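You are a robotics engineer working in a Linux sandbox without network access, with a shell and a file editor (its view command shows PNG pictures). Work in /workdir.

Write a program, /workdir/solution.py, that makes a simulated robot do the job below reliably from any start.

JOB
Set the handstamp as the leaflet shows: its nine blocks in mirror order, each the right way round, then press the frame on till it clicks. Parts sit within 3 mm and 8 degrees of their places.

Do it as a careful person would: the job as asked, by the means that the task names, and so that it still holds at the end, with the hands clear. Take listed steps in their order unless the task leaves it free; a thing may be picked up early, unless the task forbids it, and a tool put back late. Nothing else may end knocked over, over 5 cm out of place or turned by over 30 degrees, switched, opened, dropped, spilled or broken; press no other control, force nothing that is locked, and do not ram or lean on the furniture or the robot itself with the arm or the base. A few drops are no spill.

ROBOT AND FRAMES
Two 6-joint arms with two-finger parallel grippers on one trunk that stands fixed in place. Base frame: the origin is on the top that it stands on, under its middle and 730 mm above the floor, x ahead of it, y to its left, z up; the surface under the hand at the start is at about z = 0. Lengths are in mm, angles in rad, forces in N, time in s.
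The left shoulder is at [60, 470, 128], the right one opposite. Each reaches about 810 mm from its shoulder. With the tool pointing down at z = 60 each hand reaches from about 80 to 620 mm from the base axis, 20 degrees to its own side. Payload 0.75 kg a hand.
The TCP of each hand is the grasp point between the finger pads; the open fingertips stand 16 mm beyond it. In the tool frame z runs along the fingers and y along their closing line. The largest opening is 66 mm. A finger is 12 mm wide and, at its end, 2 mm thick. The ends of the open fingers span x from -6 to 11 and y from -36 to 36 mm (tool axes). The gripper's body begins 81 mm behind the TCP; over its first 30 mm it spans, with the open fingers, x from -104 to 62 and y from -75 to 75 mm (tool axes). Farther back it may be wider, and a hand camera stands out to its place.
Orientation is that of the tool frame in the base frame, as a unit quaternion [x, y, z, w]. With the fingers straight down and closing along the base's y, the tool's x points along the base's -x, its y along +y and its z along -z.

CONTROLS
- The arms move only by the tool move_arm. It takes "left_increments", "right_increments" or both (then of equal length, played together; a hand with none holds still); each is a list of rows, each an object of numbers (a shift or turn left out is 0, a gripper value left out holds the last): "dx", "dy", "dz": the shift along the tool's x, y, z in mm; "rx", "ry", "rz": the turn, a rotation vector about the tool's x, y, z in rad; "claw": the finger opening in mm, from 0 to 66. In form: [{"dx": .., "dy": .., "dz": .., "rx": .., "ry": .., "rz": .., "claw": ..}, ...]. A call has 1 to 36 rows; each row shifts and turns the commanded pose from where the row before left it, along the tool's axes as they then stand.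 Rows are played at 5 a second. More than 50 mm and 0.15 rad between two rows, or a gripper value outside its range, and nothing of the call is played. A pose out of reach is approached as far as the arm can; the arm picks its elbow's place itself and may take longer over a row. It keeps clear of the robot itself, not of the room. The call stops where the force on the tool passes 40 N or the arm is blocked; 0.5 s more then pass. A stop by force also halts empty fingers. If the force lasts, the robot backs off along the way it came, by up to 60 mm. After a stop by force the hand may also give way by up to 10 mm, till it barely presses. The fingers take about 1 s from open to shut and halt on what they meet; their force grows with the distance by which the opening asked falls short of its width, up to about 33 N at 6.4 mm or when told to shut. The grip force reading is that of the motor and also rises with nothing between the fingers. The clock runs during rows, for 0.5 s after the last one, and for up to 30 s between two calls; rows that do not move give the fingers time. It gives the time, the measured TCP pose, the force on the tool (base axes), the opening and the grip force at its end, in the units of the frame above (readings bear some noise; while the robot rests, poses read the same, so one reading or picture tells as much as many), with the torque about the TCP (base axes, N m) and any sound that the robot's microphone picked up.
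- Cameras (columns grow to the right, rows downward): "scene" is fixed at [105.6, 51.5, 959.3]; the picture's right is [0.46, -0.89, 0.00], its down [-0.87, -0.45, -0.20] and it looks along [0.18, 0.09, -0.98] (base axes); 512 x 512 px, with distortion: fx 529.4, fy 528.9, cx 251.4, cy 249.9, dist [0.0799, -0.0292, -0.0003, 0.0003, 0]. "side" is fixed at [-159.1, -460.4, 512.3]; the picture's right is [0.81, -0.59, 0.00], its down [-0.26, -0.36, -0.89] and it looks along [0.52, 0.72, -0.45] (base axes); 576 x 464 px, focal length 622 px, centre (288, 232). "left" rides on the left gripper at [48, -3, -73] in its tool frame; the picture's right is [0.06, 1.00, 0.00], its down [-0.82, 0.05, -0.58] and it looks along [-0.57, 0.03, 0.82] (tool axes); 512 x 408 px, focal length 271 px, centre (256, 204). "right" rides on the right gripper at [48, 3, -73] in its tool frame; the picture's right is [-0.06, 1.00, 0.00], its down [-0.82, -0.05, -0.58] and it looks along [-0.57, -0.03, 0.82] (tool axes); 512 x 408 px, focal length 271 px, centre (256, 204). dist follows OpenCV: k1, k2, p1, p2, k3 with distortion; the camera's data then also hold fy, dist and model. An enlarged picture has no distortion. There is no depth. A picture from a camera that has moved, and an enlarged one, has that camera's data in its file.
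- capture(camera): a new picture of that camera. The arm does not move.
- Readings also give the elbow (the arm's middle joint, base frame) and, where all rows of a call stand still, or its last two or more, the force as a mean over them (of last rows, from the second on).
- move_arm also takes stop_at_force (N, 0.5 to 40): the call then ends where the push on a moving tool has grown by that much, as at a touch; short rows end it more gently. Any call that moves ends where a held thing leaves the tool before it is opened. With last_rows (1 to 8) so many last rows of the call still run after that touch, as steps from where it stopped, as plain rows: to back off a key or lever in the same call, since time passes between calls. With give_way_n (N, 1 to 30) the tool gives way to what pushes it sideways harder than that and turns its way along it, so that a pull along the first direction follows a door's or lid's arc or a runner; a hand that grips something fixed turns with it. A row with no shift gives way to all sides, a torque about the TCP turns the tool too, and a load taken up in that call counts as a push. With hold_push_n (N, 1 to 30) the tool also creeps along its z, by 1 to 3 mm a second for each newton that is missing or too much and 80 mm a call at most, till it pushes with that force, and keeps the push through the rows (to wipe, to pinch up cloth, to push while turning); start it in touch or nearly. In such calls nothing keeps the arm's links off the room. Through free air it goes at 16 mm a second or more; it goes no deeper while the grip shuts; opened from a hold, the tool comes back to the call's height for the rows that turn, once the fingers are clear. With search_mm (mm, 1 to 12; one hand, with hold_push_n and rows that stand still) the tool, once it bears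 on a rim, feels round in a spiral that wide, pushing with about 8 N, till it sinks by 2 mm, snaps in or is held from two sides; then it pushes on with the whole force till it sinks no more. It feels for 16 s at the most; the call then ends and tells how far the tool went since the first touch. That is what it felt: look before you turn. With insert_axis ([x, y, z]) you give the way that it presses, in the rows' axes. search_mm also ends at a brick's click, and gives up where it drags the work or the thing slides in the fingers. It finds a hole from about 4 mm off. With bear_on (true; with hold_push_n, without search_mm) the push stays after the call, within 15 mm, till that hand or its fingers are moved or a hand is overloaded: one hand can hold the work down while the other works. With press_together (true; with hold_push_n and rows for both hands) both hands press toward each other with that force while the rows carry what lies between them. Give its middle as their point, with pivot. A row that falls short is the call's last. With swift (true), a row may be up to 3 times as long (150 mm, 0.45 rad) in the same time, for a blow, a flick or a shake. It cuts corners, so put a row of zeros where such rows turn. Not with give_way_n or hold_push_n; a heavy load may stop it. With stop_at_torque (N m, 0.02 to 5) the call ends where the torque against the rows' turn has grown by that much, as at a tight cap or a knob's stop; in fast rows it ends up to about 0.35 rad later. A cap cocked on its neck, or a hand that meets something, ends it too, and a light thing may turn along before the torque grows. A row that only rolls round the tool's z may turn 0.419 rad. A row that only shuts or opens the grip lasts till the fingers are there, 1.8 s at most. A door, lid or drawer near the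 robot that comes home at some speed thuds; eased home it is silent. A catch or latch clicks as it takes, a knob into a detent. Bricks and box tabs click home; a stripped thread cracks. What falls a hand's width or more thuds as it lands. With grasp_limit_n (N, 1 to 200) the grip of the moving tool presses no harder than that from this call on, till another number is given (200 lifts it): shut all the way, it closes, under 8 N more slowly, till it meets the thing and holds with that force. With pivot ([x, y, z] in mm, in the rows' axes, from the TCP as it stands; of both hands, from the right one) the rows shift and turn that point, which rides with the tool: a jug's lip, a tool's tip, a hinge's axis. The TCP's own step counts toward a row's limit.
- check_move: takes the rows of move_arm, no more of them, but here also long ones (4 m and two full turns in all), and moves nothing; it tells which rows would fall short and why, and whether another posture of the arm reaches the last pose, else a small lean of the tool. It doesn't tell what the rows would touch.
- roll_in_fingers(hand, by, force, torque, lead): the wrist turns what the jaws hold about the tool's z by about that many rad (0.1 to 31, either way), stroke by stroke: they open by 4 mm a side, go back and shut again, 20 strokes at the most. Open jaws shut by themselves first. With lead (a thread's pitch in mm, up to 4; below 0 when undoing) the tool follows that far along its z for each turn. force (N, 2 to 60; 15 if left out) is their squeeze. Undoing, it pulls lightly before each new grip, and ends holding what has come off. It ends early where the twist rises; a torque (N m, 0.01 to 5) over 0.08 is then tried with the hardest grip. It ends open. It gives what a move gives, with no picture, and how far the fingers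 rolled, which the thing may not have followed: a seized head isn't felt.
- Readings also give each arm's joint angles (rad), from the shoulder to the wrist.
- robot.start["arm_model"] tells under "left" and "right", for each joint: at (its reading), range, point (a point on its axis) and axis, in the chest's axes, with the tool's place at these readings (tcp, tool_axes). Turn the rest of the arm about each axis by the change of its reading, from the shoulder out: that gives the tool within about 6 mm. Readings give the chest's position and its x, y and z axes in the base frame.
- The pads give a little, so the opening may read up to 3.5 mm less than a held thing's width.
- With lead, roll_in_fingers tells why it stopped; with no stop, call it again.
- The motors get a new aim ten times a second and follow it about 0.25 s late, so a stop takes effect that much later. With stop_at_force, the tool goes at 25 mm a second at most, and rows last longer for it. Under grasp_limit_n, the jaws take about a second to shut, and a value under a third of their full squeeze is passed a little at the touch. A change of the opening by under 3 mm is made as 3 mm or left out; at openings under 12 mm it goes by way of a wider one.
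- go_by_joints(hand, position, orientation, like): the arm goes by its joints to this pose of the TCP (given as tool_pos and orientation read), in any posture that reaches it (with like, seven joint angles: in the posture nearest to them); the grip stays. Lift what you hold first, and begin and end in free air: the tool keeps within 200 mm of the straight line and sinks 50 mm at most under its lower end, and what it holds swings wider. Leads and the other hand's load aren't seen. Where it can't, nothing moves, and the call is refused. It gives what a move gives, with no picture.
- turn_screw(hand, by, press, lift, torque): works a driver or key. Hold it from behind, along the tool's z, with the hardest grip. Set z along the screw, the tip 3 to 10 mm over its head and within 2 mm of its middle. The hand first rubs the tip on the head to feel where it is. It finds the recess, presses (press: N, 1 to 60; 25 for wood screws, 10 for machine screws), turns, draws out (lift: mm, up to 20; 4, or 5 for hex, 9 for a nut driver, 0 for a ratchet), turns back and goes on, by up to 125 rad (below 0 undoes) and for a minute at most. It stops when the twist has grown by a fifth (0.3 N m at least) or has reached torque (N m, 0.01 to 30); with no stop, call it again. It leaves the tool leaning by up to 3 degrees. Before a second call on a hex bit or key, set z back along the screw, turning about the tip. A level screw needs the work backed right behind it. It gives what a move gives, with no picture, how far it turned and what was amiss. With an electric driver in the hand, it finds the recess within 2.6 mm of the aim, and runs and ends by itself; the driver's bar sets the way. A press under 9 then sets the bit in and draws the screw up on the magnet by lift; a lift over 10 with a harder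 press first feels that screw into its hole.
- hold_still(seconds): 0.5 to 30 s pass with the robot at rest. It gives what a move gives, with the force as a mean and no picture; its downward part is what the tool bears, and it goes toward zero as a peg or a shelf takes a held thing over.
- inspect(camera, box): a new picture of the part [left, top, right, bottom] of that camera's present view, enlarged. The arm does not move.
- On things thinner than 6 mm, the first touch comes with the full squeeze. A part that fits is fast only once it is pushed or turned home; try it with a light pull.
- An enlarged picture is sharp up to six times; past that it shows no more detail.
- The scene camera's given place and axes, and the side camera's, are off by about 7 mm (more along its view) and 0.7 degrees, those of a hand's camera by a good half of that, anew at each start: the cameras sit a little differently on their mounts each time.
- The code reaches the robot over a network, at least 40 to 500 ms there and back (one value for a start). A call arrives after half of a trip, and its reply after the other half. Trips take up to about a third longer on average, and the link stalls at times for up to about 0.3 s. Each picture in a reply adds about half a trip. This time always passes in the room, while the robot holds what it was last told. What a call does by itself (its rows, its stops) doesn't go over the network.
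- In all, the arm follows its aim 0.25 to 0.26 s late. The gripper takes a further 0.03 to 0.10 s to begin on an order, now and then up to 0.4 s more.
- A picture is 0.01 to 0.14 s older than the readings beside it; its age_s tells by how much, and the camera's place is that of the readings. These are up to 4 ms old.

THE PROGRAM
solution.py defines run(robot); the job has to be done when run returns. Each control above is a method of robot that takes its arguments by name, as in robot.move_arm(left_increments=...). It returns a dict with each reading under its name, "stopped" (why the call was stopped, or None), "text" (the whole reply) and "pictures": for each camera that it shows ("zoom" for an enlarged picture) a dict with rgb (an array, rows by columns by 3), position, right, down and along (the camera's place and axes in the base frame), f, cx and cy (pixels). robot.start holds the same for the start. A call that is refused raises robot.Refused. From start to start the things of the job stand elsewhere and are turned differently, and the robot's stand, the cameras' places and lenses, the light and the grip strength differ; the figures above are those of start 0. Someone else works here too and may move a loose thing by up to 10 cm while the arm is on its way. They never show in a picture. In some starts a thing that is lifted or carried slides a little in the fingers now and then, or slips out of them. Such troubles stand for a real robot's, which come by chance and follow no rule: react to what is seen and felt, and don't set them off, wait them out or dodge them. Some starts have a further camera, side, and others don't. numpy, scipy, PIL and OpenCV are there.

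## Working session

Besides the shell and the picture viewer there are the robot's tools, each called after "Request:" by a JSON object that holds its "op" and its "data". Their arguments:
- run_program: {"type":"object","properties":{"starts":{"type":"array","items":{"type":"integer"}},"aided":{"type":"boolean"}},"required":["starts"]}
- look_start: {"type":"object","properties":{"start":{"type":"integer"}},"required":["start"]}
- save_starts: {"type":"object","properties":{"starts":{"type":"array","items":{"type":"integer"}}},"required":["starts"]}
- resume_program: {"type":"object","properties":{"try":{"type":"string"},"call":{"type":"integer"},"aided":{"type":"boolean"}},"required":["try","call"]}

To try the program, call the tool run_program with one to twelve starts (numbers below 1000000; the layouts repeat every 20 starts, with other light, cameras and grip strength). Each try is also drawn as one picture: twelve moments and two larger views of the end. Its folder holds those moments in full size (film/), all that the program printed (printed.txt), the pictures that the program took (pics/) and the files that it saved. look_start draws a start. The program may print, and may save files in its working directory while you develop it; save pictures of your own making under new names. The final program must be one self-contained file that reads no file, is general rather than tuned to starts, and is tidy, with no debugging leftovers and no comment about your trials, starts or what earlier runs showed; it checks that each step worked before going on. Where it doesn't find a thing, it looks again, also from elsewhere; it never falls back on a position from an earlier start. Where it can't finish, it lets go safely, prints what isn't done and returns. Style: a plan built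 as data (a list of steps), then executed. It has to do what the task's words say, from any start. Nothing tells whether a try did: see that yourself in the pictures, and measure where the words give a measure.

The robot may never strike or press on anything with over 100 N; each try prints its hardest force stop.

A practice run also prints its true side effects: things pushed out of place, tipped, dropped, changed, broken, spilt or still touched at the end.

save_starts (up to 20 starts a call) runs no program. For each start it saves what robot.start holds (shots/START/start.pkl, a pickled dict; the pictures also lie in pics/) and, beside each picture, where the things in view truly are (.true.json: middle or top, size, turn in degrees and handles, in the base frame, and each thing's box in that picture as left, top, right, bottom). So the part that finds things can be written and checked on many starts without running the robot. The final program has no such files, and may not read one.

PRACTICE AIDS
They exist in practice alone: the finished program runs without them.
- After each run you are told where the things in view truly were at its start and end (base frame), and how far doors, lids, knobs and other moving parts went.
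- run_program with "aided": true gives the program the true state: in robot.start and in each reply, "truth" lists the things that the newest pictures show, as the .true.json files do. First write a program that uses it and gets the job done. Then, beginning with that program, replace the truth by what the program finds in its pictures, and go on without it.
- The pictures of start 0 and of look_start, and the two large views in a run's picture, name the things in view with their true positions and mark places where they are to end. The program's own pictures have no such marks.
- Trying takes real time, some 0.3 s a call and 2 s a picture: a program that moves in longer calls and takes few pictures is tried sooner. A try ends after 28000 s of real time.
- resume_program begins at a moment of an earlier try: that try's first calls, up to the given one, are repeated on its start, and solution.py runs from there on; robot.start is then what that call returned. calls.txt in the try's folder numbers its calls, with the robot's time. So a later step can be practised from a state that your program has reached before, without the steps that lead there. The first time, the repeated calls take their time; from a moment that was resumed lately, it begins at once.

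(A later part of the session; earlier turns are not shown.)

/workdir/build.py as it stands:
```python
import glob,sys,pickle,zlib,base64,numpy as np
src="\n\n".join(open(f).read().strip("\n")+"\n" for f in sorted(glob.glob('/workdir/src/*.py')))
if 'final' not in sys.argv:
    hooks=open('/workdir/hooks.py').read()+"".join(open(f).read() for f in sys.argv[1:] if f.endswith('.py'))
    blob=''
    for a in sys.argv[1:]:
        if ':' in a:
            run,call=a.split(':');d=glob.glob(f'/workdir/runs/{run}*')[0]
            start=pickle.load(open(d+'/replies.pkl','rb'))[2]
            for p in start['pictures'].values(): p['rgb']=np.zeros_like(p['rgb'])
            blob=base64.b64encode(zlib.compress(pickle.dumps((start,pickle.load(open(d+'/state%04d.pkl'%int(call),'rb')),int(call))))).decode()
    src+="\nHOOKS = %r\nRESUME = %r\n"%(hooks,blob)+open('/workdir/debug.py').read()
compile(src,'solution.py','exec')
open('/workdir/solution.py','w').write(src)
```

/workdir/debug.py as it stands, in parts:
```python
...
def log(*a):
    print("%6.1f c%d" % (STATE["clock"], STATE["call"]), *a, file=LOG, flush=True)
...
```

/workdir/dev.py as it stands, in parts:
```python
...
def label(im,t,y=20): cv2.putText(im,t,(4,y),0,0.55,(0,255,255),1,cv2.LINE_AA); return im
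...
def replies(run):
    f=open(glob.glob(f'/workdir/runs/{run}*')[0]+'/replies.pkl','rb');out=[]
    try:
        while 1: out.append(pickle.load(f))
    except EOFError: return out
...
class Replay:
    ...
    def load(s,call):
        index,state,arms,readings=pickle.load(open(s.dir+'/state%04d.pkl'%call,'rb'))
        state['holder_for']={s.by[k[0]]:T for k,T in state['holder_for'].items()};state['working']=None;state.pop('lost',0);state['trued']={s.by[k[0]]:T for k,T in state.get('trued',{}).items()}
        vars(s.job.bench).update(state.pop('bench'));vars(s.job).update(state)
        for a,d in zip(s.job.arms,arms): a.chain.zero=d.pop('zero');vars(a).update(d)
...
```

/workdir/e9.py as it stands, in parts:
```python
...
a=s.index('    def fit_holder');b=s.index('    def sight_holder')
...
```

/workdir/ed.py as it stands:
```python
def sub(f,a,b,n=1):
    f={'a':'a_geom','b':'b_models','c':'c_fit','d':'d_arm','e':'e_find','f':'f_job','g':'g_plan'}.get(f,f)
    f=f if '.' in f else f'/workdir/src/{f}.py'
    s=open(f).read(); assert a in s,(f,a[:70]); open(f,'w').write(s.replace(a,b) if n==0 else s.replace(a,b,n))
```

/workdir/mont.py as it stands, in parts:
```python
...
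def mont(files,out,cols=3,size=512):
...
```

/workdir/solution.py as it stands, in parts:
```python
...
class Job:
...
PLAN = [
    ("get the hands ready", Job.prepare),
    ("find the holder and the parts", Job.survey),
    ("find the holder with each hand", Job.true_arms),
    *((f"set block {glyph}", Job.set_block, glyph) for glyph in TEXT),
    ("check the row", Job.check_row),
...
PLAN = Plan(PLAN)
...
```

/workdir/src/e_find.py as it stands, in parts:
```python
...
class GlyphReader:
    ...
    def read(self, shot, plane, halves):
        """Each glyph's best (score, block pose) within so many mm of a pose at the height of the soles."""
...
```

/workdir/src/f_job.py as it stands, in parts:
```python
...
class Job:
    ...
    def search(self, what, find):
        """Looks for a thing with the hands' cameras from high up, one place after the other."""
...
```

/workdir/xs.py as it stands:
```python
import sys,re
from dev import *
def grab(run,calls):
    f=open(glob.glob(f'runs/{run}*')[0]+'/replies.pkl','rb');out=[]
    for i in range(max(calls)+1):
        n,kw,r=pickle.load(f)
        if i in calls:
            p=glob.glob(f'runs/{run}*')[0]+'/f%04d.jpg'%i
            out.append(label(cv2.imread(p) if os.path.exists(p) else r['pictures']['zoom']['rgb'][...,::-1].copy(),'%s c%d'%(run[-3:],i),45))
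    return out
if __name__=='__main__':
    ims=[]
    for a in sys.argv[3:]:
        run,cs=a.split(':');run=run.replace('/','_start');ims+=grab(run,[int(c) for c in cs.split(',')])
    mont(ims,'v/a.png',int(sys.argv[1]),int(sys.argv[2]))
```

Request:
{"op": "run_program", "data": {"starts": [152,153,154,155,156,157,158,159,160,161]}}

```text
start 152: the program ran to its end; ended at 794 s after 507 calls; force stops 0; side effects: none; picture: runs/032_start152/film.png
truly, at the start (base frame, mm): letter m block middle [352.0, 128.0, 23.0], turned 51.0 degrees; letter i block middle [274.0, -191.0, 23.0], turned 50.0 degrees; letter n block middle [196.0, -214.0, 23.0], turned 73.0 degrees; letter t block middle [236.0, 159.0, 23.0], turned 106.0 degrees; figure four block middle [270.0, -265.0, 23.0], turned -79.0 degrees; figure seven block middle [219.0, 108.0, 23.0], turned -31.0 degrees; figure two block middle [274.0, 255.0, 23.0], turned 107.0 degrees; figure three block middle [285.0, 99.0, 23.0], turned 87.0 degrees; figure eight block middle [247.0, -231.0, 23.0], turned 88.0 degrees; retaining frame middle [309.0, -25.0, 15.0], turned 105.0 degrees; type holder middle [220.0, -60.0, 40.0], turned -90.0 degrees; type board middle [280.0, -60.0, 27.0], turned -90.0 degrees; letter k block middle [270.0, -320.0, 23.0], turned -96.0 degrees; letter a block middle [205.0, 200.0, 23.0], turned -76.0 degrees; figure six block middle [205.0, -320.0, 23.0], turned -83.0 degrees; handstamp leaflet middle [563.0, -119.0, 133.0], turned -92.0 degrees
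truly, at the end (base frame, mm): letter m block middle [220.0, -124.0, 64.0], turned -90.0 degrees; letter i block middle [220.0, -108.0, 64.0], turned -90.0 degrees; letter n block middle [220.0, -93.0, 64.0], turned -90.0 degrees; letter t block middle [220.0, -78.0, 64.0], turned -90.0 degrees; figure four block middle [220.0, -55.0, 64.0], turned -90.0 degrees; figure seven block middle [220.0, -40.0, 64.0], turned -90.0 degrees; figure two block middle [220.0, -25.0, 64.0], turned -90.0 degrees; figure three block middle [220.0, -10.0, 64.0], turned -90.0 degrees; figure eight block middle [220.0, 5.0, 64.0], turned 90.0 degrees; retaining frame middle [220.0, -59.0, 66.0], turned 90.0 degrees; letter k block middle [270.0, -320.0, 23.0], turned -96.0 degrees; figure six block middle [205.0, -320.0, 23.0], turned -83.0 degrees; letter a block middle [205.0, 200.0, 23.0], turned -76.0 degrees; tasting tray middle [295.0, 785.0, 14.0], turned -90.0 degrees
The stamp is set and its frame has clicked on.

start 153: the program ran to its end; ended at 1167 s after 608 calls; force stops 0; side effects: none; picture: runs/032_start153/film.png
truly, at the start (base frame, mm): letter m block middle [428.0, 63.0, 23.0], turned 107.0 degrees; letter i block middle [364.0, -293.0, 23.0], turned -94.0 degrees; letter n block middle [277.0, -279.0, 23.0], turned -140.0 degrees; letter t block middle [287.0, 118.0, 23.0], turned -129.0 degrees; figure four block middle [320.0, -315.0, 23.0], turned -79.0 degrees; figure seven block middle [283.0, 17.0, 23.0], turned 31.0 degrees; figure two block middle [320.0, 150.0, 23.0], turned -80.0 degrees; figure three block middle [318.0, -53.0, 23.0], turned 84.0 degrees; figure eight block middle [255.0, -315.0, 23.0], turned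 -87.0 degrees; retaining frame middle [411.0, -79.0, 15.0], turned 97.0 degrees; type holder middle [270.0, -110.0, 40.0], turned -90.0 degrees; letter a block middle [255.0, 150.0, 23.0], turned -76.0 degrees; type board middle [330.0, -110.0, 27.0], turned -90.0 degrees; letter k block middle [320.0, -370.0, 23.0], turned -96.0 degrees; figure six block middle [255.0, -370.0, 23.0], turned -83.0 degrees; handstamp leaflet middle [626.0, -159.0, 133.0], turned -91.0 degrees
truly, at the end (base frame, mm): letter m block middle [270.0, -173.0, 64.0], turned -90.0 degrees; letter i block middle [270.0, -158.0, 64.0], turned 90.0 degrees; letter n block middle [271.0, -143.0, 64.0], turned 90.0 degrees; letter t block middle [271.0, -127.0, 64.0], turned -90.0 degrees; figure four block middle [271.0, -105.0, 64.0], turned -90.0 degrees; figure seven block middle [271.0, -90.0, 64.0], turned -90.0 degrees; figure two block middle [271.0, -75.0, 64.0], turned -90.0 degrees; figure three block middle [270.0, -59.0, 64.0], turned -90.0 degrees; figure eight block middle [270.0, -44.0, 64.0], turned -90.0 degrees; retaining frame middle [270.0, -109.0, 66.0], turned 90.0 degrees; letter k block middle [320.0, -370.0, 23.0], turned -96.0 degrees; figure six block middle [255.0, -370.0, 23.0], turned -83.0 degrees; letter a block middle [255.0, 150.0, 23.0], turned -76.0 degrees; type holder middle [270.0, -109.0, 40.0], turned -90.0 degrees; type board middle [330.0, -110.0, 27.0], turned -90.0 degrees
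The stamp is set and its frame has clicked on.

start 154: the program ran to its end; ended at 771 s after 518 calls; force stops 0; side effects: none; picture: runs/032_start154/film.png
truly, at the start (base frame, mm): letter m block middle [330.0, 203.0, 23.0], turned -12.0 degrees; letter i block middle [264.0, -104.0, 23.0], turned -178.0 degrees; letter n block middle [228.0, -178.0, 23.0], turned -21.0 degrees; letter t block middle [205.0, 195.0, 23.0], turned -99.0 degrees; figure four block middle [311.0, -200.0, 23.0], turned -56.0 degrees; figure seven block middle [205.0, 140.0, 23.0], turned -84.0 degrees; figure two block middle [257.0, 269.0, 23.0], turned 137.0 degrees; figure three block middle [270.0, 140.0, 23.0], turned -8.0 degrees; figure eight block middle [205.0, -215.0, 23.0], turned -87.0 degrees; retaining frame middle [379.0, 63.0, 15.0], turned 74.0 degrees; letter k block middle [270.0, -270.0, 23.0], turned -96.0 degrees; type holder middle [220.0, -10.0, 40.0], turned -90.0 degrees; type board middle [280.0, -10.0, 27.0], turned -90.0 degrees; figure six block middle [205.0, -270.0, 23.0], turned -83.0 degrees; handstamp leaflet middle [572.0, -35.0, 133.0], turned -90.0 degrees; letter a block middle [205.0, 250.0, 23.0], turned -76.0 degrees
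truly, at the end (base frame, mm): letter m block middle [220.0, -76.0, 64.0], turned -90.0 degrees; letter i block middle [220.0, -60.0, 64.0], turned 90.0 degrees; letter n block middle [220.0, -45.0, 64.0], turned -90.0 degrees; letter t block middle [221.0, -30.0, 64.0], turned -90.0 degrees; figure four block middle [220.0, -7.0, 64.0], turned -91.0 degrees; figure seven block middle [221.0, 8.0, 64.0], turned -90.0 degrees; figure two block middle [220.0, 23.0, 64.0], turned -90.0 degrees; figure three block middle [220.0, 38.0, 64.0], turned -90.0 degrees; figure eight block middle [221.0, 53.0, 64.0], turned -90.0 degrees; retaining frame middle [220.0, -11.0, 66.0], turned 90.0 degrees; letter k block middle [270.0, -270.0, 23.0], turned -96.0 degrees; figure six block middle [205.0, -270.0, 23.0], turned -83.0 degrees; letter a block middle [205.0, 250.0, 23.0], turned -76.0 degrees; tasting tray middle [295.0, 835.0, 14.0], turned -90.0 degrees
The stamp is set and its frame has clicked on.

start 155: the program ran to its end; ended at 888 s after 600 calls; force stops 0; side effects: none; picture: runs/032_start155/film.png
truly, at the start (base frame, mm): letter m block middle [365.0, 172.0, 23.0], turned 165.0 degrees; letter i block middle [268.0, -69.0, 23.0], turned -96.0 degrees; letter n block middle [201.0, -152.0, 23.0], turned -168.0 degrees; letter t block middle [227.0, 198.0, 23.0], turned 126.0 degrees; figure four block middle [340.0, -167.0, 23.0], turned 150.0 degrees; figure seven block middle [205.0, 140.0, 23.0], turned -84.0 degrees; figure two block middle [315.0, 245.0, 23.0], turned -74.0 degrees; figure three block middle [330.0, 66.0, 23.0], turned -56.0 degrees; figure eight block middle [202.0, -242.0, 23.0], turned -91.0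 degrees; retaining frame middle [365.0, -44.0, 15.0], turned 59.0 degrees; letter k block middle [270.0, -270.0, 23.0], turned -96.0 degrees; handstamp leaflet middle [542.0, -147.0, 133.0], turned -90.0 degrees; figure six block middle [205.0, -270.0, 23.0], turned -83.0 degrees; type holder middle [220.0, -10.0, 40.0], turned -90.0 degrees; type board middle [280.0, -10.0, 27.0], turned -90.0 degrees; letter a block middle [205.0, 250.0, 23.0], turned -76.0 degrees
truly, at the end (base frame, mm): letter m block middle [221.0, -74.0, 64.0], turned -89.0 degrees; letter i block middle [221.0, -58.0, 64.0], turned 90.0 degrees; letter n block middle [221.0, -43.0, 64.0], turned 90.0 degrees; letter t block middle [221.0, -28.0, 64.0], turned -90.0 degrees; figure four block middle [221.0, -5.0, 64.0], turned -90.0 degrees; figure seven block middle [221.0, 10.0, 64.0], turned -90.0 degrees; figure two block middle [221.0, 25.0, 64.0], turned -90.0 degrees; figure three block middle [220.0, 40.0, 64.0], turned -90.0 degrees; figure eight block middle [221.0, 55.0, 64.0], turned -89.0 degrees; retaining frame middle [221.0, -9.0, 66.0], turned 90.0 degrees; letter k block middle [270.0, -270.0, 23.0], turned -96.0 degrees; figure six block middle [205.0, -270.0, 23.0], turned -83.0 degrees; letter a block middle [205.0, 250.0, 23.0], turned -76.0 degrees; handstamp leaflet middle [542.0, -147.0, 133.0], turned -90.0 degrees
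The stamp is set and its frame has clicked on.

start 156: the program ran to its end; ended at 865 s after 556 calls; force stops 0; side effects: none; picture: runs/032_start156/film.png
truly, at the start (base frame, mm): letter m block middle [373.0, 186.0, 23.0], turned 129.0 degrees; letter i block middle [317.0, -102.0, 23.0], turned 122.0 degrees; letter n block middle [255.0, -160.0, 23.0], turned -102.0 degrees; letter t block middle [255.0, 195.0, 23.0], turned -99.0 degrees; figure four block middle [340.0, -219.0, 23.0], turned 140.0 degrees; figure seven block middle [255.0, 140.0, 23.0], turned -84.0 degrees; figure two block middle [292.0, 238.0, 23.0], turned -135.0 degrees; figure three block middle [347.0, 32.0, 23.0], turned 46.0 degrees; figure eight block middle [263.0, -191.0, 23.0], turned 16.0 degrees; retaining frame middle [409.0, -68.0, 15.0], turned 85.0 degrees; letter k block middle [320.0, -270.0, 23.0], turned -96.0 degrees; figure six block middle [255.0, -270.0, 23.0], turned -83.0 degrees; type holder middle [270.0, -10.0, 40.0], turned -90.0 degrees; type board middle [330.0, -10.0, 27.0], turned -90.0 degrees; letter a block middle [255.0, 250.0, 23.0], turned -76.0 degrees; handstamp leaflet middle [615.0, -66.0, 133.0], turned -89.0 degrees
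truly, at the end (base frame, mm): letter m block middle [271.0, -73.0, 64.0], turned -90.0 degrees; letter i block middle [271.0, -58.0, 64.0], turned -90.0 degrees; letter n block middle [271.0, -43.0, 64.0], turned 90.0 degrees; letter t block middle [270.0, -28.0, 64.0], turned -90.0 degrees; figure four block middle [271.0, -5.0, 64.0], turned -90.0 degrees; figure seven block middle [270.0, 10.0, 64.0], turned -90.0 degrees; figure two block middle [271.0, 25.0, 64.0], turned -90.0 degrees; figure three block middle [271.0, 40.0, 64.0], turned -91.0 degrees; figure eight block middle [270.0, 56.0, 64.0], turned -90.0 degrees; retaining frame middle [270.0, -9.0, 66.0], turned 90.0 degrees; letter k block middle [320.0, -270.0, 23.0], turned -96.0 degrees; figure six block middle [255.0, -270.0, 23.0], turned -83.0 degrees; letter a block middle [255.0, 250.0, 23.0], turned -76.0 degrees; tasting tray middle [345.0, 835.0, 14.0], turned -90.0 degrees
The stamp is set and its frame has clicked on.

start 157: the program ran to its end; ended at 1010 s after 504 calls; force stops 0; side effects: none; picture: runs/032_start157/film.png
truly, at the start (base frame, mm): letter m block middle [380.0, 139.0, 23.0], turned -75.0 degrees; letter i block middle [357.0, -176.0, 23.0], turned -141.0 degrees; letter n block middle [255.0, -210.0, 23.0], turned -102.0 degrees; letter t block middle [255.0, 145.0, 23.0], turned -99.0 degrees; figure four block middle [368.0, -276.0, 23.0], turned 145.0 degrees; figure seven block middle [254.0, 107.0, 23.0], turned 85.0 degrees; figure two block middle [294.0, 264.0, 23.0], turned 77.0 degrees; figure three block middle [342.0, 64.0, 23.0], turned 84.0 degrees; figure eight block middle [255.0, -265.0, 23.0], turned -87.0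 degrees; retaining frame middle [416.0, 2.0, 15.0], turned 89.0 degrees; letter k block middle [320.0, -320.0, 23.0], turned -96.0 degrees; type holder middle [270.0, -60.0, 40.0], turned -90.0 degrees; figure six block middle [255.0, -320.0, 23.0], turned -83.0 degrees; type board middle [330.0, -60.0, 27.0], turned -90.0 degrees; letter a block middle [255.0, 200.0, 23.0], turned -76.0 degrees; handstamp leaflet middle [579.0, -59.0, 133.0], turned -90.0 degrees
truly, at the end (base frame, mm): letter m block middle [271.0, -126.0, 64.0], turned -90.0 degrees; letter i block middle [271.0, -110.0, 64.0], turned 90.0 degrees; letter n block middle [271.0, -95.0, 64.0], turned 90.0 degrees; letter t block middle [271.0, -80.0, 64.0], turned -90.0 degrees; figure four block middle [271.0, -57.0, 64.0], turned -90.0 degrees; figure seven block middle [271.0, -42.0, 64.0], turned -90.0 degrees; figure two block middle [271.0, -27.0, 64.0], turned -90.0 degrees; figure three block middle [271.0, -12.0, 64.0], turned -90.0 degrees; figure eight block middle [271.0, 3.0, 64.0], turned -90.0 degrees; retaining frame middle [271.0, -61.0, 66.0], turned 90.0 degrees; letter k block middle [320.0, -320.0, 23.0], turned -96.0 degrees; figure six block middle [255.0, -320.0, 23.0], turned -83.0 degrees; letter a block middle [255.0, 200.0, 23.0], turned -76.0 degrees; tasting tray middle [345.0, 785.0, 14.0], turned -90.0 degrees
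The stamp is set and its frame has clicked on.

start 158: the program ran to its end; ended at 800 s after 496 calls; force stops 0; side effects: none; picture: runs/032_start158/film.png
truly, at the start (base frame, mm): letter m block middle [351.0, 199.0, 23.0], turned -68.0 degrees; letter i block middle [326.0, -128.0, 23.0], turned 1.0 degrees; letter n block middle [237.0, -135.0, 23.0], turned 55.0 degrees; letter t block middle [205.0, 195.0, 23.0], turned -99.0 degrees; figure four block middle [268.0, -199.0, 23.0], turned 143.0 degrees; figure seven block middle [219.0, 158.0, 23.0], turned 89.0 degrees; figure two block middle [253.0, 341.0, 23.0], turned -102.0 degrees; figure three block middle [314.0, 139.0, 23.0], turned 63.0 degrees; figure eight block middle [225.0, -237.0, 23.0], turned 29.0 degrees; retaining frame middle [360.0, 10.0, 15.0], turned -100.0 degrees; type holder middle [220.0, -10.0, 40.0], turned -90.0 degrees; type board middle [280.0, -10.0, 27.0], turned -90.0 degrees; letter k block middle [270.0, -270.0, 23.0], turned -96.0 degrees; handstamp leaflet middle [573.0, -49.0, 133.0], turned -90.0 degrees; figure six block middle [205.0, -270.0, 23.0], turned -83.0 degrees; letter a block middle [205.0, 250.0, 23.0], turned -76.0 degrees
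truly, at the end (base frame, mm): letter m block middle [221.0, -75.0, 64.0], turned -90.0 degrees; letter i block middle [220.0, -60.0, 64.0], turned -90.0 degrees; letter n block middle [220.0, -45.0, 64.0], turned 90.0 degrees; letter t block middle [220.0, -30.0, 64.0], turned -90.0 degrees; figure four block middle [220.0, -7.0, 64.0], turned -90.0 degrees; figure seven block middle [220.0, 8.0, 64.0], turned -89.0 degrees; figure two block middle [220.0, 23.0, 64.0], turned -90.0 degrees; figure three block middle [220.0, 38.0, 64.0], turned -90.0 degrees; figure eight block middle [220.0, 54.0, 64.0], turned -90.0 degrees; retaining frame middle [220.0, -11.0, 66.0], turned -90.0 degrees; letter k block middle [270.0, -270.0, 23.0], turned -96.0 degrees; letter a block middle [205.0, 250.0, 23.0], turned -76.0 degrees; figure six block middle [205.0, -270.0, 23.0], turned -83.0 degrees; tasting tray middle [295.0, 835.0, 14.0], turned -90.0 degrees
The stamp is set and its frame has clicked on.

start 159: the program ran to its end; ended at 753 s after 449 calls; force stops 0; side effects: none; picture: runs/032_start159/film.png
truly, at the start (base frame, mm): letter m block middle [281.0, 163.0, 23.0], turned -162.0 degrees; letter i block middle [207.0, -132.0, 23.0], turned 106.0 degrees; letter n block middle [155.0, -160.0, 23.0], turned -102.0 degrees; letter t block middle [155.0, 195.0, 23.0], turned -99.0 degrees; figure four block middle [222.0, -191.0, 23.0], turned 20.0 degrees; figure seven block middle [155.0, 140.0, 23.0], turned -84.0 degrees; figure two block middle [240.0, 311.0, 23.0], turned -66.0 degrees; figure three block middle [220.0, 140.0, 23.0], turned -8.0 degrees; figure eight block middle [169.0, -212.0, 23.0], turned -113.0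 degrees; retaining frame middle [260.0, -10.0, 15.0], turned -90.0 degrees; handstamp leaflet middle [516.0, 99.0, 133.0], turned -94.0 degrees; letter k block middle [220.0, -270.0, 23.0], turned -96.0 degrees; type holder middle [170.0, -10.0, 40.0], turned -90.0 degrees; type board middle [230.0, -10.0, 27.0], turned -90.0 degrees; figure six block middle [155.0, -270.0, 23.0], turned -83.0 degrees; letter a block middle [155.0, 250.0, 23.0], turned -76.0 degrees
truly, at the end (base frame, mm): letter m block middle [169.0, -74.0, 64.0], turned -90.0 degrees; letter i block middle [169.0, -58.0, 64.0], turned 90.0 degrees; letter n block middle [169.0, -43.0, 64.0], turned 90.0 degrees; letter t block middle [169.0, -28.0, 64.0], turned -90.0 degrees; figure four block middle [170.0, -5.0, 64.0], turned -90.0 degrees; figure seven block middle [169.0, 10.0, 64.0], turned -90.0 degrees; figure two block middle [169.0, 25.0, 64.0], turned -90.0 degrees; figure three block middle [169.0, 40.0, 64.0], turned -90.0 degrees; figure eight block middle [170.0, 56.0, 64.0], turned 90.0 degrees; retaining frame middle [170.0, -9.0, 66.0], turned -90.0 degrees; letter k block middle [220.0, -270.0, 23.0], turned -96.0 degrees; figure six block middle [155.0, -270.0, 23.0], turned -83.0 degrees; letter a block middle [155.0, 250.0, 23.0], turned -76.0 degrees; tasting tray middle [245.0, 835.0, 14.0], turned -90.0 degrees; handstamp leaflet middle [516.0, 99.0, 133.0], turned -94.0 degrees
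The stamp is set and its frame has clicked on.

start 160: the program ran to its end; ended at 762 s after 524 calls; force stops 0; side effects: none; picture: runs/032_start160/film.png
truly, at the start (base frame, mm): letter m block middle [384.0, 278.0, 23.0], turned 3.0 degrees; letter i block middle [321.0, -3.0, 23.0], turned -73.0 degrees; letter n block middle [274.0, -56.0, 23.0], turned -176.0 degrees; letter t block middle [255.0, 295.0, 23.0], turned -99.0 degrees; figure four block middle [320.0, -115.0, 23.0], turned -79.0 degrees; figure seven block middle [255.0, 240.0, 23.0], turned -84.0 degrees; figure two block middle [334.0, 323.0, 23.0], turned 41.0 degrees; figure three block middle [331.0, 243.0, 23.0], turned -54.0 degrees; figure eight block middle [255.0, -115.0, 23.0], turned -87.0 degrees; retaining frame middle [420.0, 35.0, 15.0], turned -114.0 degrees; letter k block middle [320.0, -170.0, 23.0], turned -96.0 degrees; figure six block middle [255.0, -170.0, 23.0], turned -83.0 degrees; type holder middle [270.0, 90.0, 40.0], turned -90.0 degrees; type board middle [330.0, 90.0, 27.0], turned -90.0 degrees; letter a block middle [255.0, 350.0, 23.0], turned -76.0 degrees; handstamp leaflet middle [614.0, 106.0, 133.0], turned -93.0 degrees
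truly, at the end (base frame, mm): letter m block middle [270.0, 27.0, 64.0], turned -90.0 degrees; letter i block middle [271.0, 42.0, 64.0], turned -90.0 degrees; letter n block middle [270.0, 57.0, 64.0], turned 90.0 degrees; letter t block middle [270.0, 72.0, 64.0], turned -90.0 degrees; figure four block middle [270.0, 95.0, 64.0], turned -90.0 degrees; figure seven block middle [271.0, 110.0, 64.0], turned -90.0 degrees; figure two block middle [271.0, 125.0, 64.0], turned -90.0 degrees; figure three block middle [271.0, 140.0, 64.0], turned -90.0 degrees; figure eight block middle [270.0, 156.0, 64.0], turned -90.0 degrees; retaining frame middle [271.0, 91.0, 66.0], turned -90.0 degrees; letter a block middle [255.0, 350.0, 23.0], turned -76.0 degrees; letter k block middle [320.0, -170.0, 23.0], turned -96.0 degrees; figure six block middle [255.0, -170.0, 23.0], turned -83.0 degrees; type holder middle [271.0, 91.0, 40.0], turned -90.0 degrees; type board middle [330.0, 90.0, 27.0], turned -90.0 degrees
The stamp is set and its frame has clicked on.

start 161: the program ran to its end; ended at 939 s after 544 calls; force stops 0; side effects: none; picture: runs/032_start161/film.png
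truly, at the start (base frame, mm): letter m block middle [407.0, 123.0, 23.0], turned -130.0 degrees; letter i block middle [336.0, -175.0, 23.0], turned -161.0 degrees; letter n block middle [271.0, -187.0, 23.0], turned -31.0 degrees; letter t block middle [255.0, 145.0, 23.0], turned -99.0 degrees; figure four block middle [322.0, -229.0, 23.0], turned -10.0 degrees; figure seven block middle [279.0, 60.0, 23.0], turned 12.0 degrees; figure two block middle [320.0, 200.0, 23.0], turned -80.0 degrees; figure three block middle [342.0, 52.0, 23.0], turned 175.0 degrees; figure eight block middle [248.0, -245.0, 23.0], turned 171.0 degrees; retaining frame middle [397.0, -133.0, 15.0], turned 94.0 degrees; letter k block middle [320.0, -320.0, 23.0], turned -96.0 degrees; type holder middle [270.0, -60.0, 40.0], turned -90.0 degrees; figure six block middle [255.0, -320.0, 23.0], turned -83.0 degrees; letter a block middle [255.0, 200.0, 23.0], turned -76.0 degrees; type board middle [330.0, -60.0, 27.0], turned -90.0 degrees; handstamp leaflet middle [589.0, -163.0, 133.0], turned -90.0 degrees
truly, at the end (base frame, mm): letter m block middle [271.0, -124.0, 64.0], turned -90.0 degrees; letter i block middle [270.0, -109.0, 64.0], turned 90.0 degrees; letter n block middle [271.0, -94.0, 64.0], turned -90.0 degrees; letter t block middle [270.0, -78.0, 64.0], turned -90.0 degrees; figure four block middle [270.0, -56.0, 64.0], turned -90.0 degrees; figure seven block middle [270.0, -40.0, 64.0], turned -90.0 degrees; figure two block middle [270.0, -26.0, 64.0], turned -90.0 degrees; figure three block middle [270.0, -10.0, 64.0], turned -89.0 degrees; figure eight block middle [270.0, 5.0, 64.0], turned 91.0 degrees; retaining frame middle [270.0, -60.0, 66.0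], turned 90.0 degrees; letter k block middle [320.0, -320.0, 23.0], turned -96.0 degrees; figure six block middle [255.0, -320.0, 23.0], turned -83.0 degrees; letter a block middle [255.0, 200.0, 23.0], turned -76.0 degrees; handstamp leaflet middle [589.0, -163.0, 133.0], turned -90.0 degrees; type holder middle [270.0, -60.0, 40.0], turned -90.0 degrees
set block 7: the fingers do not get down beside the part
The stamp is set and its frame has clicked on.
```

View /workdir/runs/032_start161/film.png

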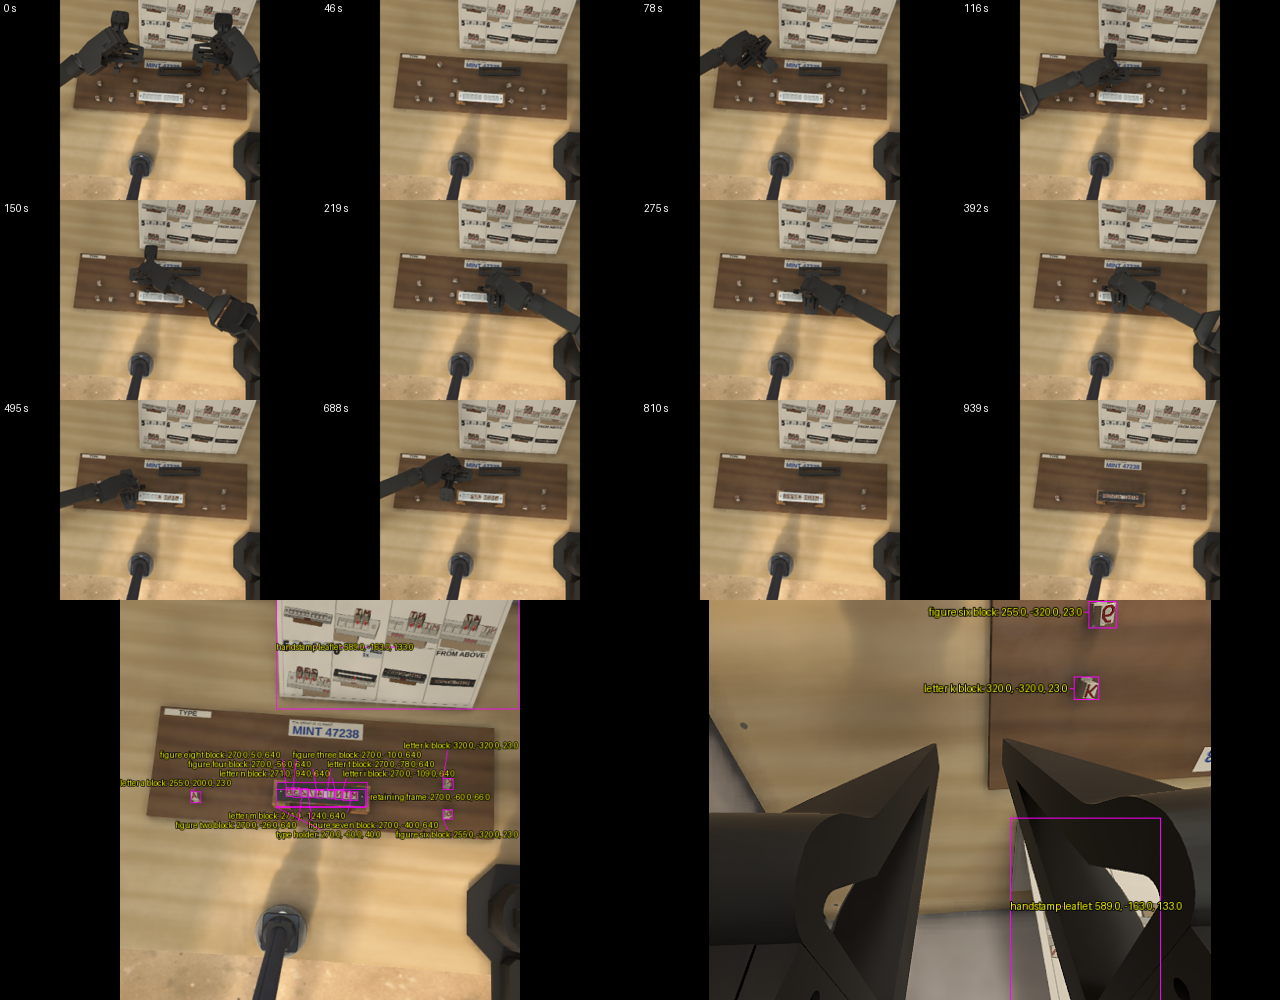

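```bash
cd /workdir && grep -n -B16 -A6 "do not get down" runs/032_start161/log.txt | cut -c1-200; python3 st.py 032 | grep -v "head pan" | grep "END\|h[89] \|h[1-9][0-9] \|a[4-9] \|c[0-9]* [a-z_]* .*|\|b0.[56]\|p0.[0-6]" | cut -c1-200
```

```text
147- 416.4 c228   sight_pocket r 0 off [-0.73 -0.25  2.97 -0.06 -0.09 -0.16] H [ 55.08 278.6   60.16   2.73  -1.01  -0.37] t_pocket:1.00/1.00/59 t_pocket:0.99/0.00/199
148- 420.9 c230   approach 10 miss [-0.11 -0.02  0.48  0.01  0.01  0.01] 
149- 420.9 c231   sight_pocket r 0 off [-0.02  0.06  3.25 -0.05  0.24 -0.  ] H [ 55.13 278.44  60.66   2.77  -1.24  -0.36] t_pocket:1.00/1.00/59 t_pocket:1.00/0.00/222
150- 423.4 c232   sink 7.7 [276.56 -58.47  84.11] F [0.5, 0.8, 2.3] 
151- 423.4 c233   sight_pocket r 0 off [ 0.27 -0.23 -3.54  0.23  0.8  -0.01] H [ 55.15 277.96  60.79   2.62  -1.56  -0.27] t_pocket:1.00/1.00/59 t_pocket:1.00/0.00/218
152- 425.5 c234   sink 4.8 [276.5  -58.01  78.89] F [1.0, 2.1, 2.8] 
153- 427.2 c235   grip 23 (23.0, 0.1) 
154- 429.8 c237   sight_block 4 r 8 d [ 0.68  0.7  -1.54 -0.7 ] tip [ 0.21 -0.42 36.33  1.33 -0.55  0.73] ht_block:0.98/1.00/119
155- 429.8 c237 > set_block 7
156- 429.8 c237   plan_block 7 left [17.  0.  0.] True clear 2.3 
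157- 429.8 c237 > pick l 7 22.8 20
158- 448.0 c242   sight_block 7 l 25 d [-4.05 -0.53  2.17  1.41] tip [  4.71   0.39 111.38  -0.93   0.94  -1.04] ht_block:0.97/1.00/177
159- 451.1 c244   sight_block 7 l 10 d [-0.83 -0.77 -0.35 -0.14] tip [ 0.63 -0.38 47.54  0.01  0.35  0.03] ht_block:0.97/1.00/176
160- 455.6 c246   approach miss [-0.29 -0.6   1.04  0.01 -0.02 -0.11] 
161- 455.6 c247   sight_block 7 l 8 d [-0.56  0.15  0.1  -0.04] tip [-0.07 -0.7  35.97 -0.06 -0.03 -0.07] ht_block:0.99/1.00/179
162- 459.0 c248   sink 17.9 [292.98  68.83  53.28] F [-1.1, 4.1, 17.0] 
163: 459.0 c248 SETBACK pick the fingers do not get down beside the part 
164- 459.0 c248 > let_go
165- 468.1 c250 > prepare
166- 468.1 c265   take_stock H [266.53 -50.32 -90.69] seated MINT4 | A[254, 216, -76] 2[321, 216, -81] 3[341, 63, 174] 7[277, 73, 9] 8[242, -240, -11] 6[248, -317, -86] K[314, -317, -96] | F [ 395.02 
167- 468.1 c265 > true_arms
168- 468.1 c265 > set_block M
169- 468.1 c265 > set_block I
032_start152 789.3 c507 END real 1183
  c121  pick r N      a1 h4 s3 b0.89 p0.97-1.00 (0.6 13.2 p0 0.91) (0.7 16.2 p0 0.93) c137 sight_pocket block N has moved in the fingers t_pocket:0.74/0.74/62
  c194  pick r 4      a1 h2 s3 b0.93 p0.98-0.99 (-0.1 12.1 p0 0.99) 
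  c225  pick l 7      a1 h3 s3 b0.91 p0.86-0.97 (0.4 12.7 p0 1.00) 
  c262  pick l 2      a1 h1 s3 b0.89 p0.89-0.97 (-0.9 12.8 p0 0.99) (-0.8 18.6 p-1 0.99) c277 sight_pocket block 2 has moved in the fingers t_pocket:0.65/0.65/54
  c295  pick l 3      a1 h4 s3 b0.84 p0.94-0.99 (0.4 12.8 p0 0.96) (0.6 16.7 p0 1.00) c310 sight_pocket block 3 has moved in the fingers t_pocket:0.71/0.71/60
  c336  pick r 8      a1 h11 s3 b0.91 p0.74-1.00 (-0.2 12.7 p0 0.95) 
032_start153 1152.8 c608 END real 1655
  c45   pick l M      a2 h0 s7 b0.89  (-0.7 10.9 p0 0.87) (-1.0 11.4 p-0 0.98) relay
  c70   pick r M      a2 h1 s3 b0.92 p0.96-0.98 (-0.2 12.3 p0 0.93) 
  c106  pick r I      a1 h1 s3 b0.80 p0.94-0.97 (0.4 12.0 p0 0.95) 
  c135  pick r N      a1 h3 s3 b0.85 p0.93-1.00 (-0.4 12.0 p0 0.96) 
  c169  pick l T      a2 h2 s3 b0.61 p0.95-1.00 (-1.1 13.8 p-23 0.91) 
  c206  pick r 4      a1 h1 s3 b0.89 p0.94-0.99 (-0.6 11.6 p0 0.99) 
  c234  pick r 7      a2 h3 s3 b0.87 p0.93-1.00 (0.4 15.4 p0 0.98) 
  c331  pick r 3      a1 h2 s3 b0.88 p0.93-0.99 (-0.4 12.0 p0 0.98) 
  c362  pick r 8      a1 h6 s3 b0.89 p0.70-1.00 (-0.6 12.3 p0 0.96) 
  c430  pick r frame  a1 h9 s9 b0.75  (-33.6 1.1 p-0 0.99) (-33.9 1.1 p5 1.00) (-34.1 0.8 p7 0.98) c486 sight_window the frame has moved in the fingers t_window:0.92/0.00/529 | c529 sight_window the f
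032_start154 767.4 c518 END real 1217
  c46   pick l M      a1 h8 s3 b0.88 p0.88-0.96 (-0.4 12.1 p-11 0.91) 
  c95   pick r I      a1 h3 s3 b0.90 p0.97-1.00 (0.3 10.4 p0 0.96) 
  c129  pick r N      a1 h1 s3 b0.97 p0.96-1.00 (0.2 12.3 p0 0.97) 
  c156  pick l T      a1 h1 s3 b0.94 p0.95-0.99 (-0.3 12.1 p0 0.94) 
  c217  pick l 7      a1 h1 s3 b0.98 p0.86-0.94 (0.2 11.3 p0 0.99) 
  c303  pick l 3      a1 h2 s3 b0.99 p0.86-0.94 (1.0 12.4 p0 0.99) 
032_start155 884.2 c600 END real 1417
  c46   pick l M      a1 h3 s4 b0.69 p0.88-0.97 (0.1 10.5 p-12 0.94) 
  c83   pick r I      a2 h0 s6 b0.84  (-0.1 11.3 p0 0.97) (-0.1 11.4 p0 0.96) relay
  c110  pick r I      a1 h1 s3 b0.82 p0.95-0.97 (0.6 12.1 p0 1.00) 
  c137  pick r N      a1 h7 s3 b0.86 p0.94-0.99 (0.8 13.2 p-0 0.91) (0.9 17.7 p-0 0.94) (0.9 19.2 p-0 0.95) c152 sight_pocket block N has moved in the fingers t_pocket:0.69/0.69/58 | c163 sight_pocket
  c197  pick l T      a2 h0 s6 b0.98  (1.0 11.0 p0 0.99) (1.0 10.9 p-0 1.00) relay
  c295  pick l 7      a1 h5 s4 b0.95 p0.81-0.87 (0.9 11.4 p0 1.00) (1.1 12.3 p0 1.00) c319 sight_pocket block 7 has moved in the fingers t_pocket:1.00/1.00/62
  c346  pick l 2      a1 h7 s3 b0.88 p0.88-0.98 (0.4 12.3 p0 0.98) (0.4 13.6 p0 1.00) c361 sight_pocket block 2 has moved in the fingers t_pocket:1.00/1.00/83
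  c434  pick r 8      a1 h9 s4 b0.82 p0.20-1.00 (1.0 11.6 p-0 0.94) 
  c511  pick r frame  a1 h2 s3 b0.66  (-42.3 2.8 p0 0.99) 
032_start156 859.6 c556 END real 1387
  c71   pick r M      a1 h3 s3 b0.84 p0.96-1.00 (-1.3 11.3 p0 0.92) 
  c138  pick r N      a1 h3 s3 b0.96 p0.98-1.00 (-0.0 12.1 p0 0.95) 
  c171  pick l T      a1 h2 s3 b0.95 p0.92-0.99 (0.0 12.3 p0 0.99) 
  c206  pick r 4      a1 h3 s3 b0.81 p0.98-1.00 (0.3 11.7 p0 0.98) 
  c242  pick l 7      a1 h4 s3 b0.98 p0.88-0.95 (0.7 12.5 p0 0.98) 
  c281  pick l 2      a1 h3 s3 b0.88 p0.92-0.99 (-0.3 12.1 p0 0.97) 
  c315  pick l 3      a1 h3 s4 b0.87 p0.81-0.96 (-0.0 10.6 p0 0.99) 
  c403  pick r frame  a1 h8 s7 b0.82  (-31.7 2.7 p0 1.00) (-32.0 2.5 p5 1.00) c454 sight_window the frame has moved in the fingers t_window:0.82/0.00/434
032_start157 995.9 c504 END real 1412
  c86   pick r I      a1 h7 s3 b0.89 p0.94-0.99 (-0.8 11.5 p0 1.00) 
  c132  pick r N      a1 h2 s3 b0.87 p0.97-1.00 (0.3 12.0 p0 0.93) 
  c194  pick r 4      a1 h7 s3 b0.85 p0.95-1.00 (0.6 11.4 p0 0.97) 
  c241  pick l 7      a1 h2 s3 b0.80 p0.84-0.88 (-0.4 11.8 p0 0.98) 
  c275  pick l 2      a1 h5 s4 b0.88 p0.87-0.99 (0.5 12.7 p0 0.90) 
  c319  pick l 3      a1 h2 s3 b0.83 p0.91-0.94 (-0.3 13.0 p0 0.99) 
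  c349  pick r 8      a2 h4 s3 b0.98 p0.70-1.00 (0.2 12.3 p0 0.96) 
  c413  pick l frame  a1 h2 s3 b0.78  (-34.0 0.3 p0 1.00) 
032_start158 792.8 c496 END real 1172
  c79   pick r I      a1 h3 s3 b0.93 p0.90-0.99 (0.6 12.0 p0 0.97) (0.6 13.2 p0 1.00) c95 sight_pocket block I has moved in the fingers t_pocket:1.00/1.00/62
  c118  pick r N      a1 h2 s3 b0.90 p0.94-0.98 (0.3 12.2 p0 0.94) (0.4 13.9 p-0 0.97) c135 sight_pocket block N has moved in the fingers t_pocket:0.95/0.95/80
  c155  pick l T      a1 h3 s3 b0.94 p0.93-0.99 (-0.4 12.6 p0 0.97) 
  c192  pick r 4      a1 h2 s3 b0.85 p0.94-0.99 (0.9 11.7 p0 0.98) 
  c287  pick l 3      a1 h2 s3 b0.87 p0.90-0.98 (0.8 11.8 p0 0.99) 
032_start159 745.5 c449 END real 1167
  c77   pick r I      a1 h1 s3 b0.88 p0.97-1.00 (-1.0 12.0 p0 1.00) 
  c106  pick r N      a1 h2 s3 b0.82 p0.95-1.00 (0.1 12.2 p0 0.91) 
  c247  pick l 2      a1 h1 s3 b0.96 p0.94-0.99 (0.7 12.0 p0 1.00) 
  c274  pick l 3      a1 h1 s3 b0.99 p0.97-1.00 (0.3 12.2 p0 0.99) 
032_start160 757.8 c524 END real 1129
  c45   pick l M      a1 h4 s3 b0.83 p0.88-0.91 (1.0 11.9 p0 0.90) 
  c163  pick l T      a4 h3 s3 b0.84 p0.87-0.95 (-0.1 11.8 p0 0.95) 
  c255  pick l 7      a1 h1 s4 b0.82 p0.74-0.85 (0.2 11.1 p0 0.99) 
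  c287  pick l 2      a3 h3 s3 b0.82 p0.75-0.87 (0.1 12.6 p0 0.98) 
  c328  pick l 3      a2 h4 s3 b0.89 p0.83-0.97 (0.3 11.3 p0 0.96) 
  c368  pick l 8      a1 h2 s3 b0.82 p0.81-1.00 (-0.3 14.3 p-24 0.90) (-0.1 15.6 p-24 0.92) (-0.1 15.6 p-24 0.88) c385 sight_pocket block 8 has moved in the fingers t_pocket:0.58/0.58/53 | c390 sight_
032_start161 930.5 c544 END real 1310
  c45   pick l M      a2 h0 s5 b0.90  (-0.7 12.8 p0 0.89) (-0.5 12.6 p0 0.87) relay
  c69   pick r M      a2 h1 s3 b0.82 p0.95-1.00 (0.0 11.9 p0 0.89) 
  c102  pick r I      a2 h1 s4 b0.93 p0.98-1.00 (-0.1 11.3 p0 1.00) 
  c196  pick r 4      a1 h5 s3 b0.98 p0.99-1.00 (0.3 10.8 p0 1.00) 
  c292  pick r 7      a1 h2 s4 b0.84 p0.92-1.00 (0.7 11.6 p0 0.98) 
  c328  pick l 2      a1 h2 s3 b0.90 p0.88-0.96 (-1.0 10.4 p0 0.97) 
  c361  pick l 3      a1 h2 s3 b0.81 p0.91-0.93 (0.5 12.0 p0 0.99) 
  c391  pick r 8      a2 h3 s3 b0.96 p0.60-1.00 (0.4 12.2 p1 0.98) 
  c452  pick r frame  a2 h2 s3 b0.77  (-35.6 0.2 p0 0.93) 
```

```bash
cd /workdir && python3 - <<'EOF'
from xs import *
import re
ims=[]
for g in 'IN8':
    for s in (152,153,154,155,156,159,160,161):
        L=open(f'runs/032_start{s}/log.txt').read()
        c=int(re.search(r'c(\d+) +sight_block %s . 10'%g,L).group(1))
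        f=open(f'runs/032_start{s}/replies.pkl','rb')
        for i in range(c+1): n,kw,r=pickle.load(f)
        ims.append(label(np.clip(r['pictures']['zoom']['rgb'][...,::-1]*1.2,0,255).astype(np.uint8).copy(),f'{s} {g}',45))
mont(ims,'v/a.png',8,200)
EOF
```

```text
(no output)
```

View /workdir/v/a.png

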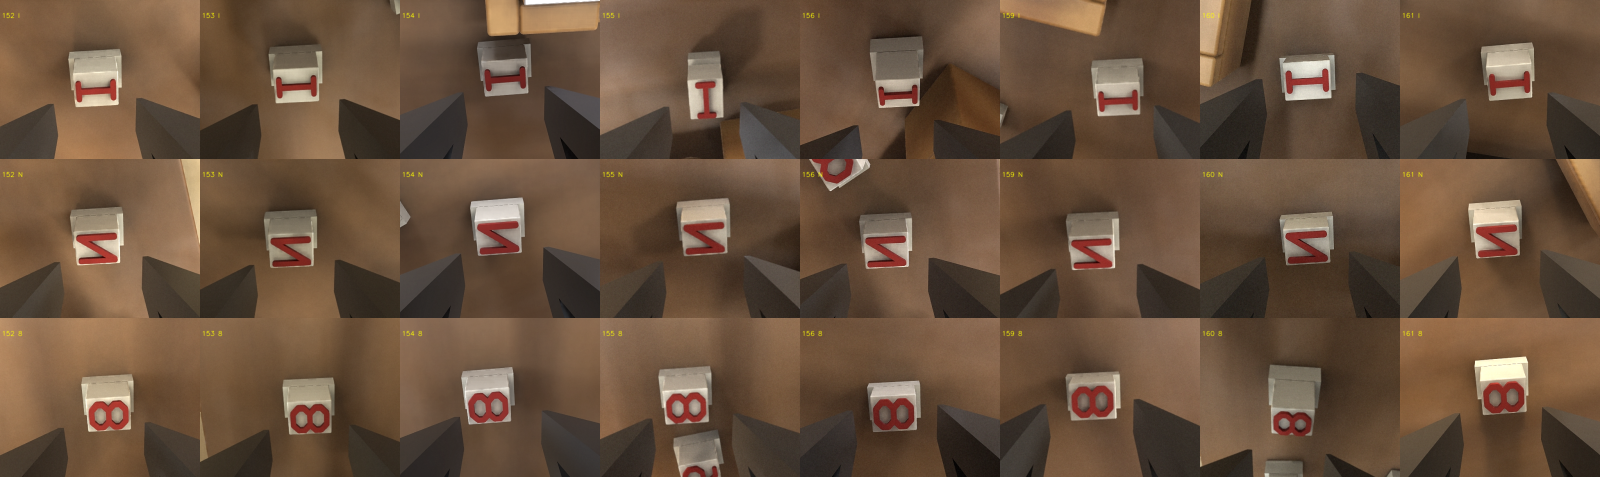

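```bash
cd /workdir && rm -rf src_032 && cp -r src src_032 && python3 build.py final && grep -n "#" solution.py | grep -v "# -----" | cut -c1-150; grep -n "open(\|print(\|pickle\|truth\|import " solution.py; python3 -c "import solution; print(len(solution.PLAN))"; tail -36 solution.py
```

```text
123:# A block's origin is the middle of its sole; y points to the top of its glyph.
128:FALLEN_MIDDLE = 15.0    # the origin of one that lies on its side is on the ground, this far from its sole
150:# The holder's origin is the middle of its top face; x runs to the right as seen from its red mark.
161:# The frame's origin is the middle of its underside.
167:# A finger in the tool's axes: its end, and how each face leans for a mm back from the end.
173:# The colour that falls off from the inside of an edge to its outside; ANY takes every contrast.
638:    SWING = 1.324   # how far inward the first joint may aim, so that the arm keeps clear of the trunk
723:        # The given kinematics go with the readings; the others, and the camera's mount, are corrected from pictures.
785:                # The robot takes shifts to a tenth of a mm and turns to a hundredth of a degree.
993:        self.unconfirmed = []   # where a part seemed to be, but a hand's camera has not found it
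1041:                # The board reaches far out behind the holder only; in doubt, the holder faces the robot.
1117:LOOKOUTS = ((290, 90), (180, 160), (290, 260))   # on each arm's own side
1119:FRAME_GRIPS = (-34, -42, -50, -26, 0, 25)   # best is where the camera looks straight down on the window's end
1128:# The hand as it takes a fallen block, and as it stands it up.
1186:        self.first_view = None                  # the scene before anything was touched
1187:        self.holder_for = {}                    # the holder's pose as each arm sees it
1188:        self.trued = {}                         # its pose on the bench and for the arm, when the arm was trued by it
1189:        self.lost = set(self.arms)              # the arms that have to find the holder
1190:        self.failures = collections.Counter()   # how often an arm has failed at a part
1191:        self.blocked = []                       # grips to which the fingers did not get down
1192:        self.working = None                     # the arm that is out over the board
1193:        self.load = None                        # what that arm holds: a glyph, "frame" or FALLEN
1194:        self.held = None                        # the pose of that part in the tool's axes
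1195:        self.taken_from = None                  # where that part lay
1196:        self.laid = False                       # whether the frame lies on the holder
1280:            # From across, the holder's roll shows too poorly to be of use.
1384:        # One that stands higher shows farther from the camera, which is surer than its measured height.
1418:        # At the top of the row it is the higher end that counts, as that is where the frame catches.
7:import collections
8:import contextlib
9:import copy
10:import functools
11:import itertools
13:import cv2
14:import numpy as np
15:from scipy.ndimage import gaussian_filter1d
16:from scipy.spatial.transform import Rotation
1808:            print("The stamp is set and its frame has clicked on.")
1811:            print(f"{title}: {trouble}")
1816:            print(f"letting go: {trouble}")
1819:            print("Not done: " + "; ".join(titles[titles.index(title):]))
16

# ---------------------------------------------------------------- the plan

PLAN = [
    ("get the hands ready", Job.prepare),
    ("find the holder and the parts", Job.survey),
    ("find the holder with each hand", Job.true_arms),
    *((f"set block {glyph}", Job.set_block, glyph) for glyph in TEXT),
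    ("check the row", Job.check_row),
    ("lay the frame on", Job.lay_frame),
    ("press the frame till it clicks", Job.press_frame),
    ("check the stamp with the hands clear", Job.check_row),
]
TRIES = 5


def run(robot):
    """Goes through the plan; after a setback it looks again and takes up what is still to do."""
    job, setbacks = Job(robot), collections.Counter()
    while True:
        try:
            for title, step, *arguments in PLAN:
                step(job, *arguments)
            print("The stamp is set and its frame has clicked on.")
            return
        except (Setback, robot.Refused) as trouble:
            print(f"{title}: {trouble}")
            setbacks[title] += 1
        try:
            job.let_go()
        except (Setback, robot.Refused) as trouble:
            print(f"letting go: {trouble}")
        if setbacks[title] >= TRIES:
            titles = [step[0] for step in PLAN]
            print("Not done: " + "; ".join(titles[titles.index(title):]))
            return
```

```bash
cd /workdir && cat > /tmp/e.py <<'EOF'
from ed import sub
sub('g','''    job, setbacks = Job(robot), collections.Counter()
''','''    job, setbacks, done = Job(robot), collections.Counter(), {step[0]: False for step in PLAN}
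''')
sub('g','''                step(job, *arguments)
''','''                step(job, *arguments)
                done[title] = True
''')
sub('g','''            setbacks[title] += 1
''','''            setbacks[title] += 1
            done[title] = False
''')
sub('g','''            titles = [step[0] for step in PLAN]
            print("Not done: " + "; ".join(titles[titles.index(title):]))
''','''            print("Not done: " + "; ".join(name for name in done if not done[name]))
''')
EOF
PYTHONPATH=. python3 /tmp/e.py && python3 build.py final && tail -22 solution.py && cp solution.py final_a.py && md5sum solution.py
```

```text
def run(robot):
    """Goes through the plan; after a setback it looks again and takes up what is still to do."""
    job, setbacks, done = Job(robot), collections.Counter(), {step[0]: False for step in PLAN}
    while True:
        try:
            for title, step, *arguments in PLAN:
                step(job, *arguments)
                done[title] = True
            print("The stamp is set and its frame has clicked on.")
            return
        except (Setback, robot.Refused) as trouble:
            print(f"{title}: {trouble}")
            setbacks[title] += 1
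            done[title] = False
        try:
            job.let_go()
        except (Setback, robot.Refused) as trouble:
            print(f"letting go: {trouble}")
        if setbacks[title] >= TRIES:
            print("Not done: " + "; ".join(name for name in done if not done[name]))
            return
ab25330521efc523f142742db0a20bd8  solution.py
```

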